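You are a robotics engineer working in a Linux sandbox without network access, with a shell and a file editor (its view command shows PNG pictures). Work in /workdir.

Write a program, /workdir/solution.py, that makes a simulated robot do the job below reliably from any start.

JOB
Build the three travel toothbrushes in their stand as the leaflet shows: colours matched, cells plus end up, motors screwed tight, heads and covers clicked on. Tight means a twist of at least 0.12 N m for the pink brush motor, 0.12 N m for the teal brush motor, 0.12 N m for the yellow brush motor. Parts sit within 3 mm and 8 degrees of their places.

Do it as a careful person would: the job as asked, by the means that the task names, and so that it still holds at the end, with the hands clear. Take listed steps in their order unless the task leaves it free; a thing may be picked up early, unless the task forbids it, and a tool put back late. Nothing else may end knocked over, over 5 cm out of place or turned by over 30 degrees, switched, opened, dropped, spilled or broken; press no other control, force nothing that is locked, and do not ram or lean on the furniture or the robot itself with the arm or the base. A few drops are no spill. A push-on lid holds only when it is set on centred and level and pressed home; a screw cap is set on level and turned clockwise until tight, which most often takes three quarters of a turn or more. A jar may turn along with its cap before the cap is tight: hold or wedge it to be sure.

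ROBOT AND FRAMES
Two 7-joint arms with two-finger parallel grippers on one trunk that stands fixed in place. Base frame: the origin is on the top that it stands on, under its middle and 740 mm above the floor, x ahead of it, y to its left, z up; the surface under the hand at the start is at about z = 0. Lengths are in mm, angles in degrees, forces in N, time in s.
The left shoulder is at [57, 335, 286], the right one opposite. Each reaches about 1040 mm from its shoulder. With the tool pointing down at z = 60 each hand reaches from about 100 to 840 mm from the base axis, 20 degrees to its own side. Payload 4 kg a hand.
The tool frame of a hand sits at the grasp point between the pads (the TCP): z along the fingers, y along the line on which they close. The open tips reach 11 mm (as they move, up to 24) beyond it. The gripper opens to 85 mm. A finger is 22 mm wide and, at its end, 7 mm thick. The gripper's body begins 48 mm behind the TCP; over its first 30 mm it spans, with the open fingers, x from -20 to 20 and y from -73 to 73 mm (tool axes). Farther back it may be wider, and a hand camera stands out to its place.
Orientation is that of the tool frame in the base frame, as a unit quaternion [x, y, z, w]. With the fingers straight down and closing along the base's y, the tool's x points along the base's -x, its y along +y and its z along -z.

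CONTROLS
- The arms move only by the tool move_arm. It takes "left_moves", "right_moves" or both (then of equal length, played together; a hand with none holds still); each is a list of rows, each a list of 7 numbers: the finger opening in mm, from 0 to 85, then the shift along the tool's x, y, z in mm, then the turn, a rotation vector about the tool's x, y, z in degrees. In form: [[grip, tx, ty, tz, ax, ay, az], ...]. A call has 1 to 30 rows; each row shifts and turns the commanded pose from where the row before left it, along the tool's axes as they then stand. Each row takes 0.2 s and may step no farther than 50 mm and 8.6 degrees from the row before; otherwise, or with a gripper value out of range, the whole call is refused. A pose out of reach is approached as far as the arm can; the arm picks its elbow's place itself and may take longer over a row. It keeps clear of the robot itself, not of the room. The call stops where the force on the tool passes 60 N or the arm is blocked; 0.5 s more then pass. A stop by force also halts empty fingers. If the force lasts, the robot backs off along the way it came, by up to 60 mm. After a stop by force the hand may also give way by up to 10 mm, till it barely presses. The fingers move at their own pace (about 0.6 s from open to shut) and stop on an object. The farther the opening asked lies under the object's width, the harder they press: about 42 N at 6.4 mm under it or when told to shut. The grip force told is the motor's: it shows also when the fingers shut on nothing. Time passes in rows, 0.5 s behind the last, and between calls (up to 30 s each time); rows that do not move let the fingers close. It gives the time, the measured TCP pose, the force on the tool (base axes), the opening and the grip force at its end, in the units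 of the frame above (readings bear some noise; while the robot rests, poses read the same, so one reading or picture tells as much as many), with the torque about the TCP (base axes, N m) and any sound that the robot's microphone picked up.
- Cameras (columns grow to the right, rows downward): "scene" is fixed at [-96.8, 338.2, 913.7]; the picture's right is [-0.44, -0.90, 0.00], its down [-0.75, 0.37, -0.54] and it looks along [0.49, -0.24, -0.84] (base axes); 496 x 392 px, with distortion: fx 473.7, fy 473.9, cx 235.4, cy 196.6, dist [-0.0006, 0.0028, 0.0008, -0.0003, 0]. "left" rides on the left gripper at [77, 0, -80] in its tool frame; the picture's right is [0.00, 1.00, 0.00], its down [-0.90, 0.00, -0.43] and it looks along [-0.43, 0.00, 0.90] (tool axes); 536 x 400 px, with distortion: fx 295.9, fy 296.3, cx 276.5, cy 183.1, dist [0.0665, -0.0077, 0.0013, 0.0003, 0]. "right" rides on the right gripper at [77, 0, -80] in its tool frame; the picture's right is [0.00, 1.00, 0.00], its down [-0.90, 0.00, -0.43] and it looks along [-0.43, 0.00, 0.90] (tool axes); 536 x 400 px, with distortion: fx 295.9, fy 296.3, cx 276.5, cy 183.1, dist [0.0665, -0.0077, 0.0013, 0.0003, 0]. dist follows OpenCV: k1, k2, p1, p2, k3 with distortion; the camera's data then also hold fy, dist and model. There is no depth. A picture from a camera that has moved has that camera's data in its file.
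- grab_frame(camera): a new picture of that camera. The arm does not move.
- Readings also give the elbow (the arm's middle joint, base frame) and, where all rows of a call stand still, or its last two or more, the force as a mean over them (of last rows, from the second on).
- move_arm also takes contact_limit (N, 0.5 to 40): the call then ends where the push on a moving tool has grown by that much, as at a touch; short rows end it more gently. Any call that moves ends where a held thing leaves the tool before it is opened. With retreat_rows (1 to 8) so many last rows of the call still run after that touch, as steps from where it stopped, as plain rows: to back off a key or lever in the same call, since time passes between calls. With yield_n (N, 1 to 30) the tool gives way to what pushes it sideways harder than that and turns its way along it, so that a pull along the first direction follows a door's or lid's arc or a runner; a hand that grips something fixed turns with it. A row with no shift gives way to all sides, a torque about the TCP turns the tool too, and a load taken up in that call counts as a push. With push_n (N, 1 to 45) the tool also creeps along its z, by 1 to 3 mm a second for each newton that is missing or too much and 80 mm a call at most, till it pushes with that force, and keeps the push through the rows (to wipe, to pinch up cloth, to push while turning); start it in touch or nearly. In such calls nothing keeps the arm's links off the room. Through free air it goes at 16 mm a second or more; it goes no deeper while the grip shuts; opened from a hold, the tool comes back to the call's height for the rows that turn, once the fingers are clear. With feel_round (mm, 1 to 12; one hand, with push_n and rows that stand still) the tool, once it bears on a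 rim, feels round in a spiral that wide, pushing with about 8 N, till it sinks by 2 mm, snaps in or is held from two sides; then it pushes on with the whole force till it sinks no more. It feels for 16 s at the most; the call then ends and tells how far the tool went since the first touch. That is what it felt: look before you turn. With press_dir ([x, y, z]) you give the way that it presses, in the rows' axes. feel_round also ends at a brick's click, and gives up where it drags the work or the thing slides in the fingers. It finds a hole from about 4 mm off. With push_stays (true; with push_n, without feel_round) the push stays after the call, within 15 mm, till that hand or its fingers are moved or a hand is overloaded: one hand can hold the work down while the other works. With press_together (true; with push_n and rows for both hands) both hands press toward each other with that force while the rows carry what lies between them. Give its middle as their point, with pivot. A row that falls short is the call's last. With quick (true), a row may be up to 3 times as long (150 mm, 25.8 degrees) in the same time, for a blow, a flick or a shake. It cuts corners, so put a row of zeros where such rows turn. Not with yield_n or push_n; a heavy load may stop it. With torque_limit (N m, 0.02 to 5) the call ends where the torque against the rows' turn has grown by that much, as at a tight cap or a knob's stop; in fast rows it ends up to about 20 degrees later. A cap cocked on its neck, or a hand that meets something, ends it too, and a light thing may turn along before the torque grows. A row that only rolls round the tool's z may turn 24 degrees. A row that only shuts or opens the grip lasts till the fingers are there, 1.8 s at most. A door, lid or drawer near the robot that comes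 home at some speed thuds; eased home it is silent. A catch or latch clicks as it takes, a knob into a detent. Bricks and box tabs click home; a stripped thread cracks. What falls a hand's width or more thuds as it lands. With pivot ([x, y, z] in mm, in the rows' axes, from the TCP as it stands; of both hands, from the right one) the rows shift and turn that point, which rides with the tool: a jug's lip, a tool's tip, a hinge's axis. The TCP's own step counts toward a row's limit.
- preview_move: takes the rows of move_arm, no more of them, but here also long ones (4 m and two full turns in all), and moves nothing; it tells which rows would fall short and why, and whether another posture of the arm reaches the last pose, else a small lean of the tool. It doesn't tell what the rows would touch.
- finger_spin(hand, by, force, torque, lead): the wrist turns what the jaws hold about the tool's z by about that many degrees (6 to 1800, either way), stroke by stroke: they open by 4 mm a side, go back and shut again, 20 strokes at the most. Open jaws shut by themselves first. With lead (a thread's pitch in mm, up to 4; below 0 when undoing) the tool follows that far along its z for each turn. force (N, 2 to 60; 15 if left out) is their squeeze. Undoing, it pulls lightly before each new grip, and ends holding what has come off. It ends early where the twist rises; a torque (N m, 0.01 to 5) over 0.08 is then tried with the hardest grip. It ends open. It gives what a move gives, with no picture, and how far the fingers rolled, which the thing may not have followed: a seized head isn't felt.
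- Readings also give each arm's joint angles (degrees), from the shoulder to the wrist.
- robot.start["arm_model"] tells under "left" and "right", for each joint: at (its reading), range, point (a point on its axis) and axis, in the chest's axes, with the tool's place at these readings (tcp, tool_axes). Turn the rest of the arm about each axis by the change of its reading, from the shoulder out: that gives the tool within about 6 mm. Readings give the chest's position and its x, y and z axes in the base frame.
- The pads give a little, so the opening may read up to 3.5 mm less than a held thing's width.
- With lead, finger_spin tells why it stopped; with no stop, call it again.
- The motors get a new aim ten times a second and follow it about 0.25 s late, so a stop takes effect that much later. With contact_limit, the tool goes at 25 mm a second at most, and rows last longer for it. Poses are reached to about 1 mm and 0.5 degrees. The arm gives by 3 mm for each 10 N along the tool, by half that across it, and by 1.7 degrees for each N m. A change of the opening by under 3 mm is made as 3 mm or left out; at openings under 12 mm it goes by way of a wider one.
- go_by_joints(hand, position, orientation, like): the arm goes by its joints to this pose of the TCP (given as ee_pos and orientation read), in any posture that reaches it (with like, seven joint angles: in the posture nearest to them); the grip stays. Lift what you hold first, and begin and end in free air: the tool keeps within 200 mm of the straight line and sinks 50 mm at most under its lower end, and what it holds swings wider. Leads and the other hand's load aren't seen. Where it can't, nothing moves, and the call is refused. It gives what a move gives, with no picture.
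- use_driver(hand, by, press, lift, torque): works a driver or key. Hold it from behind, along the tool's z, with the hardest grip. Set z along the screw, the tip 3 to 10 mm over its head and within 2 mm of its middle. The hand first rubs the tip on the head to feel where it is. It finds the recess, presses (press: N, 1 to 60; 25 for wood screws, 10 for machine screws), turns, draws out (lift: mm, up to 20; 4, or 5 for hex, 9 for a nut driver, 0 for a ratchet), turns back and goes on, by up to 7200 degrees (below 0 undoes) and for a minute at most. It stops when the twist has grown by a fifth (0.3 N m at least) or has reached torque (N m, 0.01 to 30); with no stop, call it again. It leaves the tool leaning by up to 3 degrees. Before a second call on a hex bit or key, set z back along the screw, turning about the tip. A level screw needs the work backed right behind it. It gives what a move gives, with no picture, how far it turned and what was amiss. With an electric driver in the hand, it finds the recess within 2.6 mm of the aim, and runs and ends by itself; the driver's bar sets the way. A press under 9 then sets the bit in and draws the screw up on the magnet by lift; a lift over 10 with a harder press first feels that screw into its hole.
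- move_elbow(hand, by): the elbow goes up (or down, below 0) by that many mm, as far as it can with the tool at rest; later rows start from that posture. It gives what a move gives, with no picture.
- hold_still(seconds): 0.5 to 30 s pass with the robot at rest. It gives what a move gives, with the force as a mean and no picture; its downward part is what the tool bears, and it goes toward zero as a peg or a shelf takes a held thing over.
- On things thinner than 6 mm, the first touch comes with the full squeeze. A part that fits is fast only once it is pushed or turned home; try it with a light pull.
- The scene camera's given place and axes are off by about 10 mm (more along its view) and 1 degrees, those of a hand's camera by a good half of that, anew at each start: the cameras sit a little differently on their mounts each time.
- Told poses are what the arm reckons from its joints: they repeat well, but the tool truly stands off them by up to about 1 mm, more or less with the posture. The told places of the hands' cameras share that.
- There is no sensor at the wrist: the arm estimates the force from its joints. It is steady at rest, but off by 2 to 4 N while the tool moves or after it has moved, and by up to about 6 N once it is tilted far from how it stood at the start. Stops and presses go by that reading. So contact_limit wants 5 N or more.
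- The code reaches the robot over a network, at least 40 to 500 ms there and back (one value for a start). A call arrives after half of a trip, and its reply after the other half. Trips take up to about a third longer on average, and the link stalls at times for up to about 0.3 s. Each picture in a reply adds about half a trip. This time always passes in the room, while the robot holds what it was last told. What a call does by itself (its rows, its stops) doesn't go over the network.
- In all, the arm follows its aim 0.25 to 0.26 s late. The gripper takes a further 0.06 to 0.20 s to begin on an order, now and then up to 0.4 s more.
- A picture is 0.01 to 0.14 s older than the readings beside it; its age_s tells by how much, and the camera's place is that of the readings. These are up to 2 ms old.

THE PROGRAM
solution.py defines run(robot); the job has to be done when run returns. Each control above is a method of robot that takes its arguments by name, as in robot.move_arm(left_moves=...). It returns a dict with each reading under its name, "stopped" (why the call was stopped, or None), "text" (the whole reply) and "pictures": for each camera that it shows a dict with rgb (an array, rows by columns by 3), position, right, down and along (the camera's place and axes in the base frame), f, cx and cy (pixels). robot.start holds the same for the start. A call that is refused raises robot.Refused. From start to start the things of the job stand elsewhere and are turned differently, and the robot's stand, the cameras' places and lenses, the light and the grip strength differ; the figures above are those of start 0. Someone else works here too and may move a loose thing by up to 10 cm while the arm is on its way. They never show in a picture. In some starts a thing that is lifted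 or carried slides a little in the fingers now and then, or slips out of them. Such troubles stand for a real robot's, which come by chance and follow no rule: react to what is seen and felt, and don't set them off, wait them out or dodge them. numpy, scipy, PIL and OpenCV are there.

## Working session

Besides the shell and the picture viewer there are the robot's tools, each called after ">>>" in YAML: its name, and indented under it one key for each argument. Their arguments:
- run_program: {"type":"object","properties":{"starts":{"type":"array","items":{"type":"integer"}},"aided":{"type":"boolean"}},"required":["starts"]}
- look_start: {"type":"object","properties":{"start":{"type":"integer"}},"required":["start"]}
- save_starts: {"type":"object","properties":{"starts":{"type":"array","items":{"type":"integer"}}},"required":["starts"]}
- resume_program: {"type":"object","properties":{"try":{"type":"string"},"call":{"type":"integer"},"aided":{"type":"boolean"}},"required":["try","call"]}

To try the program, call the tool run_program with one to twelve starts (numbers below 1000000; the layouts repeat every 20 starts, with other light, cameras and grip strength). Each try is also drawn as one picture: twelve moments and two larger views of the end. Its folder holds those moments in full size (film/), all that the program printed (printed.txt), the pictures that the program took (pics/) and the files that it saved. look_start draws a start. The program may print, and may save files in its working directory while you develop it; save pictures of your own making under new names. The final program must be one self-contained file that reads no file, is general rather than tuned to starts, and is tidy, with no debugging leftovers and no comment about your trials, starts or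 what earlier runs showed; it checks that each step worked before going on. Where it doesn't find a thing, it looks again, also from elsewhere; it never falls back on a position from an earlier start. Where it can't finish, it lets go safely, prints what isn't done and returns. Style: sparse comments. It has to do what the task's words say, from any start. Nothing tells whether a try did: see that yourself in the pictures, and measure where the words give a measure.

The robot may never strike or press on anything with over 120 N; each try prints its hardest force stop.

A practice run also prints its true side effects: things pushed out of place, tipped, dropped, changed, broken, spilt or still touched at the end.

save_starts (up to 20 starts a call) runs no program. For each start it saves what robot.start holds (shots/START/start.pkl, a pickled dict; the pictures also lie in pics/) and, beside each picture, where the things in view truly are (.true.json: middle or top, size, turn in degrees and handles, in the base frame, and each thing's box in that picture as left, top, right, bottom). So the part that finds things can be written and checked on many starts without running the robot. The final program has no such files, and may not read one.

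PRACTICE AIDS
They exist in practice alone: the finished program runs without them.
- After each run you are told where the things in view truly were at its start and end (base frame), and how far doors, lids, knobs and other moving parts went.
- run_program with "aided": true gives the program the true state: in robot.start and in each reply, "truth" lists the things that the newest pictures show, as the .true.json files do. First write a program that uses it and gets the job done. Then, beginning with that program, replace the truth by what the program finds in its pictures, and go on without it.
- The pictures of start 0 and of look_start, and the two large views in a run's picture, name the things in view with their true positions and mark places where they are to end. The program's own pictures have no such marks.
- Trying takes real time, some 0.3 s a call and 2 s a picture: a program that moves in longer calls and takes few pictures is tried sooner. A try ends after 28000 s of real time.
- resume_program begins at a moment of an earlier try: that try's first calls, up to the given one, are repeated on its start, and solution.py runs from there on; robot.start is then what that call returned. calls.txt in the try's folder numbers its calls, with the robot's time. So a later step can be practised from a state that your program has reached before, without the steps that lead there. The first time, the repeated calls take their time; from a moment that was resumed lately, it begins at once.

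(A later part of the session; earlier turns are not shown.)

```bash
cd /workdir && ls runs/012_start0 runs/018_start0; for r in 012 013 016 017 018; do echo "=== $r"; f=$(ls runs/${r}_start0/*.py 2>/dev/null | head -1); [ -n "$f" ] && sed -n '/^def run/,$p' $f | cut -c1-220; cut -c1-200 runs/${r}_start0/printed.txt | head -24; done
```

```text
runs/012_start0:
calls.txt
film
film.png
pics
printed.txt
solution.py

runs/018_start0:
calls.txt
film
film.png
pics
printed.txt
solution.py
=== 012
def run(robot):
    A=Arm(robot,'left'); A.grip=0.
    hh=np.array([368.6,77.2,4]); yaws(A)
    A.jaws(36); A.cp,A.cR=A.p,A.R; A.go(at(A.p,140))
    for lim in (0.02,0.05,0.1,0.15):
        A.gbj(at(hh,140),hand_frame(140),like=[25,30,-20,110,20,45,-10])
        for k in range(2):
            A.play([[36,0,0,0,0,0,0]]*2+[[36,0,0,0,0,0,4]]*12,'air %g'%lim,torque_limit=lim); print('   tool',bearing(-A.R[:,0]))
    for push,lim in ((14,0.05),(14,0.1),(22,0.1),(22,0.15),(22,0.2),(30,0.2),(30,0.3)):
        A.gbj(at(hh,140),hand_frame(140),like=[25,30,-20,110,20,45,-10]); A.go(at(hh,117),extra=2); A.jaws(0); yaws(A)
        A.play([[0,0,0,0,0,0,0]]*6+[[0,0,0,0,0,0,4]]*24,'turn %g %g'%(push,lim),push_n=push,torque_limit=lim); yaws(A)
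        A.play([[0,0,0,-push*.3,0,0,0]],'ease'); A.jaws(36);  A.cp,A.cR=A.p,A.R; A.go(at(A.p,140))
      handle 164.0 motor (158.0, [367.0, 77.0, 84.0], 0) rel 6.0 tool -39.8 stand ([438.0, 73.0, 12.0], -4.0)
[348.9] jaws 36 p [369.6, 76.4, 86.5] F [-0.1, 1.0, 0.5] M [-0.17, -0.12, -0.02] w 36.0 gf 0.1 
[349.9] go err [-1.4, 2.5, -7.3] p [368.2, 78.9, 132.7] F [-0.1, 0.2, -0.7] M [-0.13, -0.06, -0.05] w 36.0 gf 0.1 
[358.3] gbj [21.9, 26.8, -23.8, 109.2, 14.5, 47.0, -13.2] p [368.9, 76.9, 139.8] F [-0.1, 0.5, -1.2] M [-0.17, 0.12, 0.03] w 36.0 gf 0.2 
[362.0] air 0.02 p [368.7, 76.9, 140.3] F [0.5, 1.4, -0.8] M [-0.28, 0.17, 0.12] w 36.0 gf 0.1 ['stopped in row 14 (left hand): the torque grew by the amount asked; the commanded pose is now the measu
   tool 91.94479021468092
[365.4] air 0.02 p [369.2, 76.5, 141.0] F [-0.4, 0.4, -1.0] M [-0.05, -0.14, -0.07] w 36.0 gf 0.1 
   tool 44.155927931922726
[370.1] gbj [22.2, 26.7, -23.4, 109.2, 14.2, 46.9, -13.2] p [368.4, 77.1, 139.7] F [-0.5, 0.8, -0.7] M [-0.15, 0.01, -0.07] w 36.0 gf 0.1 
[371.8] air 0.05 p [369.1, 77.1, 139.8] F [0.1, 0.1, 0.3] M [-0.05, -0.05, 0.05] w 36.0 gf 0.1 ['stopped in row 6 (left hand): the torque grew by the amount asked; the commanded pose is now the measur
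   tool 132.4590906688219
[374.4] air 0.05 p [368.6, 76.6, 139.6] F [-0.4, 0.4, -0.6] M [-0.12, -0.07, 0.01] w 36.0 gf 0.0 ['stopped in row 10 (left hand): the torque grew by the amount asked; the commanded pose is now the mea
   tool 106.42047118615623
[376.6] gbj [22.6, 26.5, -22.8, 109.2, 13.9, 46.8, -12.9] p [368.8, 76.9, 140.2] F [0.1, 0.1, -0.4] M [0.09, 0.01, -0.01] w 36.0 gf 0.0 
[381.2] air 0.1 p [369.2, 77.0, 140.0] F [0.3, 0.3, -0.2] M [0.02, 0.02, -0.03] w 36.0 gf 0.0 
   tool 92.10687820583547
[385.5] air 0.1 p [368.7, 76.9, 140.2] F [-0.4, 0.8, -1.3] M [-0.12, -0.04, 0.05] w 36.0 gf 0.1 
   tool 44.04985122261982
[390.3] gbj [22.5, 26.6, -22.9, 109.1, 13.7, 47.0, -12.6] p [368.4, 77.2, 140.1] F [-0.1, 0.7, -0.5] M [-0.04, -0.17, 0.0] w 36.0 gf 0.0 
[393.7] air 0.15 p [368.1, 77.1, 139.9] F [-0.7, 0.4, -0.3] M [0.02, -0.17, 0.05] w 36.0 gf 0.0 
   tool 91.78291638424255
[397.1] air 0.15 p [368.9, 77.2, 140.5] F [0.4, 0.7, -0.3] M [-0.08, -0.06, 0.08] w 36.0 gf 0.1 
   tool 44.155927931922726
[401.8] gbj [21.7, 26.8, -24.2, 109.1, 14.8, 47.1, -13.8] p [368.5, 77.0, 140.2] F [0.1, 0.5, -0.4] M [-0.13, -0.08, -0.04] w 36.0 gf 0.1 
=== 013
def run(robot):
    A=Arm(robot,'left'); A.grip=0.; B=Arm(robot,'right')
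    print('arm_model' in robot.start)
    if 'arm_model' not in robot.start: robot.start['arm_model']=pickle.load(open('/workdir/shots/0/start.pkl','rb'))['arm_model']
    hh=np.array([368.6,77.2,4]); yaws(A)
    A.jaws(36); A.cp,A.cR=A.p,A.R; A.go(at(A.p,140))
    A.gbj(at(hh,140),hand_frame(140),like=[25,30,-20,110,20,45,-10]); A.go(at(hh,100),extra=2); A.jaws(0)
    A.go(at(hh,200),step=20); P=np.array([450,150,426.]); A.gbj(P,hand_frame(140)); yaws(A)
    G=at(P,426-96+20); R=hand_frame(90,-0.0); R=np.column_stack([UP,[1,0,0],[0,1,0]])
    B.gbj(G-[0,70,0],R,like=best(robot,'right',G-[0,70,0],R,np.array(B.last['right_joint angles'])))
    B.go(G-[0,8,0],step=15,extra=2); B.look(); B.jaws(0); A.still(); print(rel(A))
    A.play([[0,0,0,0,0,0,4]]*11,'slack'); print(rel(A))
    for cycle in range(3):
        for way,n in ((1,16+3*cycle),(-1,16+3*cycle)):
            for k in range(n):
                o=robot.move_arm(right_moves=[[0,0,0,0,2.0*way,0,0]],pivot=[0,0,8])
                print(cycle,way,k,rel(A),'Lz',o['left_moment'][2],'Rz',o['right_moment'][2],'LF',o['left_contact_force'],[x for x in o['text'].split('\n') if 'sound' in x or 'stopp' in x])
True
      handle 164.0 motor (158.0, [367.0, 77.0, 84.0], 0) rel 6.0 tool -39.8 stand ([438.0, 73.0, 12.0], -4.0)
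[348.9] jaws 36 p [369.5, 76.5, 86.5] F [-0.4, 0.9, 0.6] M [-0.16, -0.15, -0.01] w 36.0 gf 0.1 
[349.9] go err [-1.6, 2.6, -7.4] p [367.9, 79.1, 132.6] F [-0.4, 0.1, -0.7] M [-0.1, -0.1, -0.03] w 36.0 gf 0.1 
[358.3] gbj [22.7, 26.4, -22.8, 109.4, 14.0, 46.7, -12.7] p [368.6, 77.3, 140.0] F [-0.1, 0.4, -1.3] M [-0.17, 0.11, 0.0] w 36.0 gf 0.2 
[359.5] go err [0.0, -0.3, 0.1] p [368.6, 76.9, 100.1] F [0.1, 1.7, -0.5] M [-0.3, -0.06, 0.05] w 36.0 gf 0.1 
[360.5] jaws 0 p [368.5, 76.9, 100.1] F [-0.1, 1.7, -0.2] M [-0.31, -0.06, 0.05] w 25.6 gf 41.6 
[362.2] go err [0.3, 0.2, 0.5] p [368.9, 77.4, 200.5] F [0.0, 0.7, -2.3] M [-0.01, -0.01, 0.09] w 25.6 gf 42.1 
[365.1] gbj [25.2, 16.4, 0.7, 65.1, -0.1, 98.5, 15.5] p [450.4, 149.7, 426.4] F [-0.8, 0.5, -1.8] M [-0.08, -0.19, 0.0] w 25.6 gf 41.8 
      handle 177.0 motor (171.0, [449.0, 149.0, 410.0], 1) rel 6.0 tool 140.0 stand ([438.0, 73.0, 12.0], -4.0)
best [14.3, 36.4, 0.0, 114.5, -102.6, 83.1, 151.7] [303.1, -273.4, 624.5]
[371.9] gbj [13.2, 36.7, -1.6, 114.6, -102.4, 82.5, 152.1] p [450.0, 79.8, 349.9] F [-2.4, 1.3, -0.9] M [0.22, 0.31, -0.69] w 85.2 gf 0.1 
[373.9] go err [0.2, -0.1, 0.2] p [450.2, 141.9, 350.2] F [-3.1, 0.4, -2.1] M [0.43, 0.16, -0.77] w 85.2 gf 0.0 
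[375.6] jaws 0 p [449.8, 141.8, 350.3] F [-4.8, -0.2, -2.1] M [0.44, 0.15, -0.86] w 24.8 gf 42.3 
[376.9] still p [450.6, 149.8, 426.0] F [0.6, 0.4, -1.5] M [0.05, -0.27, 0.06] w 25.2 gf 42.1 
(5.0, 177.0, 172.0)
[379.9] slack p [450.5, 149.7, 425.9] F [0.0, -0.2, -2.7] M [0.11, -0.04, -0.09] w 25.2 gf 41.8 
(48.0, 176.0, 128.0)
0 1 0 (50.0, 178.0, 128.0) Lz -0.1 Rz -0.73 LF [0.4, 0.0, -2.1] []
0 1 1 (53.0, -180.0, 127.0) Lz -0.08 Rz -0.6 LF [0.5, 0.0, -1.8] []
0 1 2 (55.0, -178.0, 127.0) Lz -0.08 Rz -0.5 LF [0.6, 0.0, -1.5] []
0 1 3 (56.0, -176.0, 128.0) Lz -0.03 Rz -0.85 LF [0.6, -0.5, -2.6] []
0 1 4 (58.0, -174.0, 128.0) Lz -0.06 Rz -0.58 LF [0.6, -0.3, -1.3] []
0 1 5 (60.0, -172.0, 128.0) Lz 0.07 Rz -0.58 LF [1.9, -0.7, -2.0] []
=== 016
def run(robot):
    A=Arm(robot,'left'); vs=[]
    hh=np.array([368.6,77.2,4])
    c=np.array([327,-96,12.8]); ax=heading(80)
    for y in (-150,-100):
        jump(A,at(c,215),hand_frame(y)); A.go(at(c,90),extra=2); vs.append(A.look())
        if y==-150: A.go(at(c,215))
    f=Fit(vs,'cover','pink',c-42*ax,ax,(5,5,.01,0,0,5),pivot=42); print(r1(f.base,2),bearing(f.axis),f.match)
    c=f.base+42*f.axis; ax=f.axis
    A.go(at(c,60),hand_frame(bearing(ax)+180),grip=42); A.go(at(c,27),step=12,extra=2); vs.append(A.look()); A.jaws(22.5); vs.append(A.look()); A.go(at(c,230))
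    c=np.array([330,230,12.8]); jump(A,at(c,150),hand_frame(-90)); A.go(at(c,28),step=25,extra=2); A.jaws(42); A.go(at(c,120),extra=2); vs.append(A.look()); A.tell('pink brush cover')
    ax=heading(90); f=Fit(vs[-1:],'cover','pink',c-42*ax,ax,(5,5,.01,0,0,5),pivot=42); print(r1(f.base,2),bearing(f.axis),f.match)
    ax=f.axis; g=f.base+62*ax; R=hand_frame(bearing(ax),-45); P=g-13*R[:,2]+3*UP
    jump(A,P-80*R[:,2]+40*UP,R); A.go(P-60*R[:,2],extra=2); vs.append(A.look()); A.go(P,step=12,extra=2); vs.append(A.look()); A.jaws(22.5); vs.append(A.look())
    inb,ina=R.T@(f.base-A.p),R.T@ax
    A.go(at(P,200),extra=2); vs.append(A.look())
    R2=hand_frame(-94,45); print('axis',R2@ina)
    jump(A,at(hh,215)-R2@inb,R2); A.go(at(hh,178)-R2@inb,step=12,extra=2); vs.append(A.look()); A.tell('pink')
    A.go(at(hh,140)-R2@inb,step=4,contact_limit=6,extra=2); vs.append(A.look()); A.tell('pink')
    A.go(at(hh,88)-R2@inb,step=4,contact_limit=6,extra=2); vs.append(A.look()); A.tell('pink')
    A.jaws(42); vs.append(A.look()); A.tell('pink'); A.go(A.p-60*R2[:,2],step=20); A.go(at(A.p,260))
    jump(A,at(hh,240),hand_frame(-94)); A.jaws(0); vs.append(A.look()); A.go(at(hh,195),step=3,contact_limit=6); A.tell('pink')
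    for push in (10,16,22,28,34):
        o=A.play([[0,0,0,0,0,0,0]]*6,'push %g'%push,push_n=push); vs.append(A.look()); A.tell('pink brush cover')
        if 'heard' in o['text']: break
    A.go(at(A.p,260),step=15); A.jaws(85); vs.append(A.look()); A.tell('pink')
    pickle.dump([v.pic for v in vs],open('shots.pkl','wb'))
[542.9] gbj [57.9, 30.7, 0.1, 82.4, 0.1, 67.1, -87.6] p [327.5, -96.2, 214.9] F [-0.5, 0.7, -0.2] M [-0.08, -0.14, -0.01] w 60.4 gf 0.1 
[544.5] go err [0.2, -0.1, -0.3] p [327.2, -96.1, 89.7] F [-0.4, 0.9, -0.1] M [-0.13, -0.11, 0.05] w 60.4 gf 0.1 
[545.9] go err [-0.1, 0.2, 0.9] p [326.9, -95.8, 215.9] F [-0.5, 0.2, -1.6] M [-0.03, -0.2, 0.05] w 60.0 gf 0.1 
[549.2] gbj [58.7, 30.4, 1.3, 82.8, -0.5, 66.6, -137.6] p [326.8, -96.1, 214.9] F [-1.1, 0.6, -0.3] M [-0.04, -0.2, 0.03] w 60.4 gf 0.1 
[550.8] go err [-0.6, -0.4, 0.0] p [326.4, -96.4, 90.0] F [-0.5, 0.3, -0.6] M [-0.09, -0.08, 0.06] w 60.4 gf 0.0 
[319.79, -137.68, 12.8] 78.91763433837635 0.6598360655737705
[552.3] go err [-0.5, -0.0, -0.6] p [327.4, -96.5, 59.4] F [-1.3, 0.1, 0.1] M [-0.03, -0.3, 0.03] w 42.4 gf 0.0 
[554.1] go err [0.1, -0.3, 0.1] p [328.0, -96.8, 27.1] F [0.2, -0.3, 0.4] M [0.08, -0.08, 0.08] w 42.4 gf 0.0 
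[555.7] jaws 22.5 p [328.0, -96.8, 27.1] F [0.2, -0.3, 0.5] M [0.08, -0.03, 0.08] w 25.2 gf 20.6 
[558.2] go err [-0.2, -0.0, -0.9] p [327.7, -96.5, 229.1] F [-0.2, 0.0, -1.3] M [0.09, -0.15, 0.02] w 25.2 gf 20.4 
[561.8] gbj [22.5, 11.3, 2.9, 128.1, -1.0, 40.5, -108.8] p [330.1, 229.9, 150.3] F [-0.9, 0.0, -0.9] M [-0.02, -0.21, 0.01] w 24.8 gf 19.6 
[563.8] go err [-0.3, 2.1, 2.3] p [329.7, 232.1, 30.3] F [0.2, 5.7, 8.9] M [-0.19, -0.1, 0.1] w 24.8 gf 19.5 
[565.2] jaws 42 p [329.5, 232.3, 30.0] F [-0.3, 0.4, 0.1] M [0.02, -0.04, 0.12] w 42.0 gf 0.1 
[566.9] go err [-0.5, -0.7, 0.2] p [329.5, 229.3, 120.2] F [0.1, 0.7, -1.2] M [0.03, -0.1, 0.0] w 42.0 gf 0.0 
   truth pink brush cover [329.0, 233.0, 13.0] 0.0 90
[330.02, 191.41, 12.8] 90.06707921821689 0.639344262295082
[574.9] gbj [-35.9, 33.7, 2.3, 126.3, 138.4, -59.8, -17.5] p [330.3, 318.9, 121.3] F [-0.2, -0.1, -1.5] M [-0.06, -0.23, 0.01] w 42.0 gf 0.1 
[576.3] go err [-0.1, -0.6, -0.0] p [329.8, 304.4, 67.4] F [0.1, -0.9, -0.6] M [0.09, -0.12, -0.1] w 42.0 gf 0.0 
[578.6] go err [-0.3, -0.5, 0.2] p [329.6, 262.1, 25.2] F [-0.6, 0.1, 0.0] M [0.08, -0.05, 0.04] w 42.0 gf 0.1 
[580.5] jaws 22.5 p [329.7, 262.2, 25.2] F [-0.5, 0.3, 0.2] M [0.07, -0.09, 0.01] w 25.2 gf 16.5 
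[582.5] go err [-0.4, 0.1, 0.1] p [329.5, 262.7, 200.1] F [-0.8, -1.1, -1.1] M [-0.02, -0.26, 0.11] w 25.2 gf 16.7 
axis [3.59562856e-09 5.14198841e-08 1.00000000e+00]
Traceback (most recent call last):
=== 017
def run(robot):
    A=Arm(robot,'left'); vs=[]; A.grip=22.5
    hh=np.array([368.3,75.8,4])
    ax=heading(90.07); g=np.array([330.02,191.41,12.8]); R=hand_frame(90.07,-45)
    inb,ina=R.T@(g-[329.7,262.2,25.2]),R.T@ax
    for y,l in ((90,-20),(120,0),(180,0),(-130,0),(-94,20)):
        jump(A,np.array([350,180,290.]),hand_frame(y,l))
    R2=hand_frame(-94,45)
    jump(A,at(hh,215)-R2@inb,R2); A.go(at(hh,178)-R2@inb,step=12,extra=2); vs.append(A.look()); A.tell('pink')
    A.go(at(hh,140)-R2@inb,step=4,contact_limit=6,extra=2); vs.append(A.look()); A.tell('pink')
    A.go(at(hh,88)-R2@inb,step=4,contact_limit=6,extra=2); vs.append(A.look()); A.tell('pink')
    A.jaws(42); vs.append(A.look()); A.tell('pink'); A.go(A.p-60*R2[:,2],step=20); A.go(at(A.p,260))
    jump(A,at(hh,250),hand_frame(-94)); A.jaws(0); vs.append(A.look()); A.go(at(hh,195),step=3,contact_limit=6); A.tell('pink')
    for push in (10,16,22,28,34):
        o=A.play([[0,0,0,0,0,0,0]]*6,'push %g'%push,push_n=push); vs.append(A.look()); A.tell('pink brush cover')
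        if 'heard' in o['text']: break
    A.go(at(A.p,260),step=15); A.jaws(85); vs.append(A.look()); A.tell('pink')
    pickle.dump([v.pic for v in vs],open('shots.pkl','wb'))
Traceback (most recent call last):
  File "solution.py", line 453, in run
    jump(A,np.array([350,180,290.]),hand_frame(y,l))
    ~~~~^^^^^^^^^^^^^^^^^^^^^^^^^^^^^^^^^^^^^^^^^^^^
  File "solution.py", line 446, in jump
    def jump(A,p,R): A.gbj(p,R,like=best(A.r,A.side,np.array(p,float),R,np.array(A.last[A.side+'_joint angles'])))
                     ~~~~~^^^^^^^^^^^^^^^^^^^^^^^^^^^^^^^^^^^^^^^^^^^^^^^^^^^^^^^^^^^^^^^^^^^^^^^^^^^^^^^^^^^^^^^^
  File "solution.py", line 417, in gbj
    s.last=s.r.go_by_joints(hand=s.side,position=[float(v) for v in p],orientation=[float(v) for v in Rotation.from_matrix(R).as_quat()],like=like or s.last[s.side+'_joint angles'])
           ~~~~~~~~~~~~~~~~^^^^^^^^^^^^^^^^^^^^^^^^^^^^^^^^^^^^^^^^^^^^^^^^^^^^^^^^^^^^^^^^^^^^^^^^^^^^^^^^^^^^^^^^^^^^^^^^^^^^^^^^^^^^^^^^^^^^^^^^^^^^^^^^^^^^^^^^^^^^^^^^^^^^^^^^^^
Refused: it found no way there; nothing moved
=== 018
def run(robot):
    A=Arm(robot,'left'); vs=[]; A.grip=22.5
    print(A.last['left_joint angles'],A.last['right_joint angles'],A.last['right_ee_pos'])
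    ch=Chain(robot.start,'left'); print(ch.low,ch.high)
    for y,l in ((90,-20),(120,0),(180,0),(-130,0),(-94,20)):
        p,R=np.array([350,180,290.]),hand_frame(y,l); q0=np.array(A.last['left_joint angles'])
        q,_=ch.postures(p[None],R[None],np.arange(-90,91,15.))
        pts=ch.forward(q)[0]; cost=0.3*norm(q-q0)+3*np.maximum(0,25-ch.slack(q))-0.5*pts[:,3,2]
        for k in np.argsort(cost)[:12]:
            path=ch.forward(np.linspace(q0,q[k],30))[2]
            print(y,l,r1(q[k],0),'lowest',r1(path[:,2].min()),'off',r1(norm(path-np.linspace(path[0],path[-1],30)).max()))
            try: A.gbj(p,R,like=[float(v) for v in q[k]]); break
            except robot.Refused as e: print('  ',e)
[-30.3, 19.3, -1.2, 127.7, 138.0, -65.9, -31.7] [-5.8, 18.2, -39.4, 48.4, 12.9, 116.8, 153.7] [434.5, -220.0, 520.4]
[-175. -126. -175.    2. -175. -117. -175.] [175. 126. 175. 145. 175. 117. 175.]
90 -20 [-99.0, -11.0, -93.0, 111.0, 147.0, -73.0, -73.0] lowest 200.2 off 52.1
   it found no way there; nothing moved
90 -20 [9.0, 1.0, 0.0, 113.0, 158.0, -65.0, -89.0] lowest 200.2 off 15.2
[586.5] gbj [0.5, 1.2, -8.0, 112.4, 158.1, -65.2, -89.3] p [350.5, 179.4, 290.2] F [-1.2, 0.1, -1.1] M [-0.15, -0.22, -0.01] w 25.2 gf 16.7 
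120 0 [-89.0, -30.0, -82.0, 104.0, 150.0, -82.0, -106.0] lowest 290.0 off 65.3
[591.4] gbj [-89.4, -32.4, -79.6, 104.1, 148.1, -83.3, -104.4] p [350.0, 179.2, 289.8] F [-0.8, 0.1, -0.1] M [-0.05, -0.22, 0.09] w 25.2 gf 16.0 
180 0 [-32.0, 14.0, -72.0, 104.0, 14.0, 72.0, -43.0] lowest 289.7 off 387.1
   it found no way there; nothing moved
180 0 [-95.0, -13.0, -107.0, 104.0, -13.0, 73.0, -8.0] lowest 289.7 off 381.4
   it found no way there; nothing moved
180 0 [27.0, 4.0, 0.0, 106.0, -0.0, 70.0, -27.0] lowest 289.7 off 428.6
   it found no way there; nothing moved
180 0 [-37.0, 23.0, -86.0, 104.0, 24.0, 75.0, -55.0] lowest 289.7 off 379.1
   it found no way there; nothing moved
180 0 [-92.0, -40.0, -73.0, 104.0, 142.0, -90.0, -156.0] lowest 289.6 off 1.0
[595.1] gbj [-92.9, -41.2, -72.0, 104.0, 141.3, -90.9, -154.3] p [350.2, 180.3, 289.9] F [-0.3, 1.0, -0.5] M [-0.15, -0.12, 0.1] w 25.2 gf 16.7 
-130 0 [-32.0, 14.0, -72.0, 104.0, 14.0, 72.0, -93.0] lowest 289.8 off 397.8
   it found no way there; nothing moved
-130 0 [-95.0, -13.0, -107.0, 104.0, -13.0, 73.0, -58.0] lowest 289.8 off 392.5
   it found no way there; nothing moved
-130 0 [27.0, 4.0, 0.0, 106.0, -0.0, 70.0, -77.0] lowest 289.8 off 454.6
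   it found no way there; nothing moved
```

```bash
cd /workdir && grep -E "turn|ease|rel" runs/012_start0/printed.txt | cut -c1-330 | sed 's/ stand (.*//' | head -20; sed -n '/^def run/,$p' runs/015_start0/solution.py | cut -c1-200; cut -c1-260 runs/015_start0/printed.txt | grep -v truth | tail -16
```

```text
      handle 164.0 motor (158.0, [367.0, 77.0, 84.0], 0) rel 6.0 tool -39.8
      handle 176.0 motor (171.0, [368.0, 77.0, 84.0], 1) rel 5.0 tool 140.0
[406.7] turn 14 0.05 p [369.2, 76.3, 117.0] F [-0.4, 0.1, 0.3] M [0.02, -0.08, 0.01] w 19.6 gf 42.4 ['stopped in row 9 (left hand): the torque grew by the amount asked; the commanded pose is now the measured one']
      handle 178.0 motor (167.0, [368.0, 76.0, 84.0], 1) rel 11.0 tool 136.2
[407.6] ease p [369.0, 76.3, 120.5] F [-0.2, -0.1, -1.3] M [0.02, -0.21, -0.07] w 19.6 gf 42.2 
      handle 179.0 motor (169.0, [368.0, 77.0, 84.0], 0) rel 10.0 tool 139.9
[415.1] turn 14 0.1 p [369.7, 76.2, 117.2] F [-0.9, 0.5, 0.3] M [-0.04, -0.15, 0.0] w 20.0 gf 41.1 ['stopped in row 8 (left hand): the torque grew by the amount asked; the commanded pose is now the measured one']
      handle -179.0 motor (167.0, [369.0, 76.0, 84.0], 1) rel 14.0 tool 138.5
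[416.1] ease p [370.0, 75.7, 120.0] F [-0.3, -0.2, -1.9] M [-0.04, -0.04, -0.06] w 20.0 gf 41.3 
      handle -177.0 motor (169.0, [368.0, 76.0, 84.0], 1) rel 14.0 tool 139.8
[426.9] turn 22 0.1 p [369.3, 75.0, 116.2] F [-0.1, 1.6, 1.7] M [-0.17, 0.03, 0.09] w 19.6 gf 41.8 ['stopped in row 21 (left hand): the torque grew by the amount asked; the commanded pose is now the measured one']
      handle -177.0 motor (116.0, [369.0, 75.0, 84.0], 1) rel 67.0 tool 86.5
[427.8] ease p [369.3, 75.3, 122.9] F [-0.6, 1.1, -1.3] M [-0.13, -0.01, -0.05] w 19.6 gf 41.9 
      handle -174.0 motor (119.0, [368.0, 76.0, 84.0], 0) rel 67.0 tool 140.1
[437.9] turn 22 0.15 p [369.6, 75.3, 117.2] F [-0.5, 1.5, 0.4] M [-0.05, -0.09, 0.07] w 20.0 gf 41.3 ['stopped in row 9 (left hand): the torque grew by the amount asked; the commanded pose is now the measured one']
      handle -177.0 motor (113.0, [369.0, 75.0, 84.0], 1) rel 70.0 tool 132.7
[438.9] ease p [369.5, 75.7, 123.4] F [-0.3, 1.2, -1.8] M [-0.11, -0.11, 0.08] w 20.0 gf 42.2 
      handle -176.0 motor (114.0, [368.0, 76.0, 84.0], 0) rel 70.0 tool 140.0
[446.3] turn 22 0.2 p [369.5, 76.2, 117.2] F [-1.0, 0.6, 1.1] M [0.02, -0.15, -0.08] w 20.0 gf 41.4 ['stopped in row 8 (left hand): the torque grew by the amount asked; the commanded pose is now the measured one']
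      handle -177.0 motor (112.0, [369.0, 76.0, 84.0], 1) rel 71.0 tool 138.4
def run(robot):
    A=Arm(robot,'left'); A.grip=0.; vs=[]
    A.play([[0,0,0,-7,0,0,0]],'ease'); A.jaws(24); A.cp,A.cR=A.p,A.R; A.go(at(A.p,215),step=15); A.jaws(60)
    hh=np.array([368.6,77.2,4]); vs.append(A.look()); A.tell('pink')
    c=np.array([320,-32,12.8]); ax=heading(78)
    for y in (-102,-170):
        jump(A,at(c,215),hand_frame(y)); A.go(at(c,80),extra=2); vs.append(A.look()); A.go(at(c,215))
    # closed end is toward +y
    f=Fit(vs[1:],'cover','pink',c-42*ax,ax,(5,5,.01,0,0,5),pivot=42); print(r1(f.base,2),bearing(f.axis),f.match)
    c=f.base+42*f.axis; ax=f.axis
    pickle.dump([v.pic for v in vs],open('shots.pkl','wb'))
[523.4] ease p [371.1, 76.4, 129.3] F [-1.0, 0.0, 10.2] M [-0.01, -0.1, 0.01] w 12.4 gf 42.0 
[525.0] jaws 24 p [371.0, 76.5, 129.3] F [0.0, -0.3, -0.7] M [0.02, -0.1, -0.01] w 24.4 gf 0.1 
[526.8] go err [-1.8, 1.1, -5.1] p [369.2, 77.6, 209.9] F [-0.8, -0.3, -1.4] M [0.04, -0.2, -0.06] w 24.4 gf 0.1 
[528.0] jaws 60 p [369.8, 77.4, 209.8] F [-0.8, -0.7, -1.2] M [0.16, -0.16, -0.01] w 60.4 gf 0.1 
[530.3] gbj [68.3, 23.9, 20.4, 94.9, -9.1, 62.9, -123.6] p [320.1, -31.1, 215.9] F [-0.3, 0.0, -0.8] M [0.0, -0.01, 0.08] w 60.4 gf 0.0 
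[532.6] go err [-0.4, -0.6, -0.4] p [319.6, -32.6, 79.6] F [-0.8, 0.7, 0.4] M [-0.04, -0.2, 0.06] w 60.4 gf 0.0 
[534.0] go err [-0.3, 0.4, 0.4] p [319.7, -31.6, 215.4] F [-0.5, -0.5, -1.5] M [0.16, -0.06, -0.08] w 60.4 gf 0.0 
[537.8] gbj [54.0, 23.6, -0.3, 94.2, 0.3, 62.3, -64.6] p [320.0, -32.5, 215.3] F [-0.5, 1.2, -1.8] M [-0.1, -0.11, 0.12] w 60.4 gf 0.0 
[539.4] go err [-0.2, -0.4, 0.4] p [319.8, -32.4, 80.4] F [-0.3, 0.2, -0.1] M [0.06, -0.12, 0.13] w 60.4 gf 0.1 
[540.9] go err [-0.1, -0.5, 0.3] p [319.9, -32.5, 215.3] F [-0.8, -0.2, -1.1] M [0.05, -0.13, -0.05] w 60.4 gf 0.1 
[311.27, -73.08, 12.8] 78.0 0.0
```

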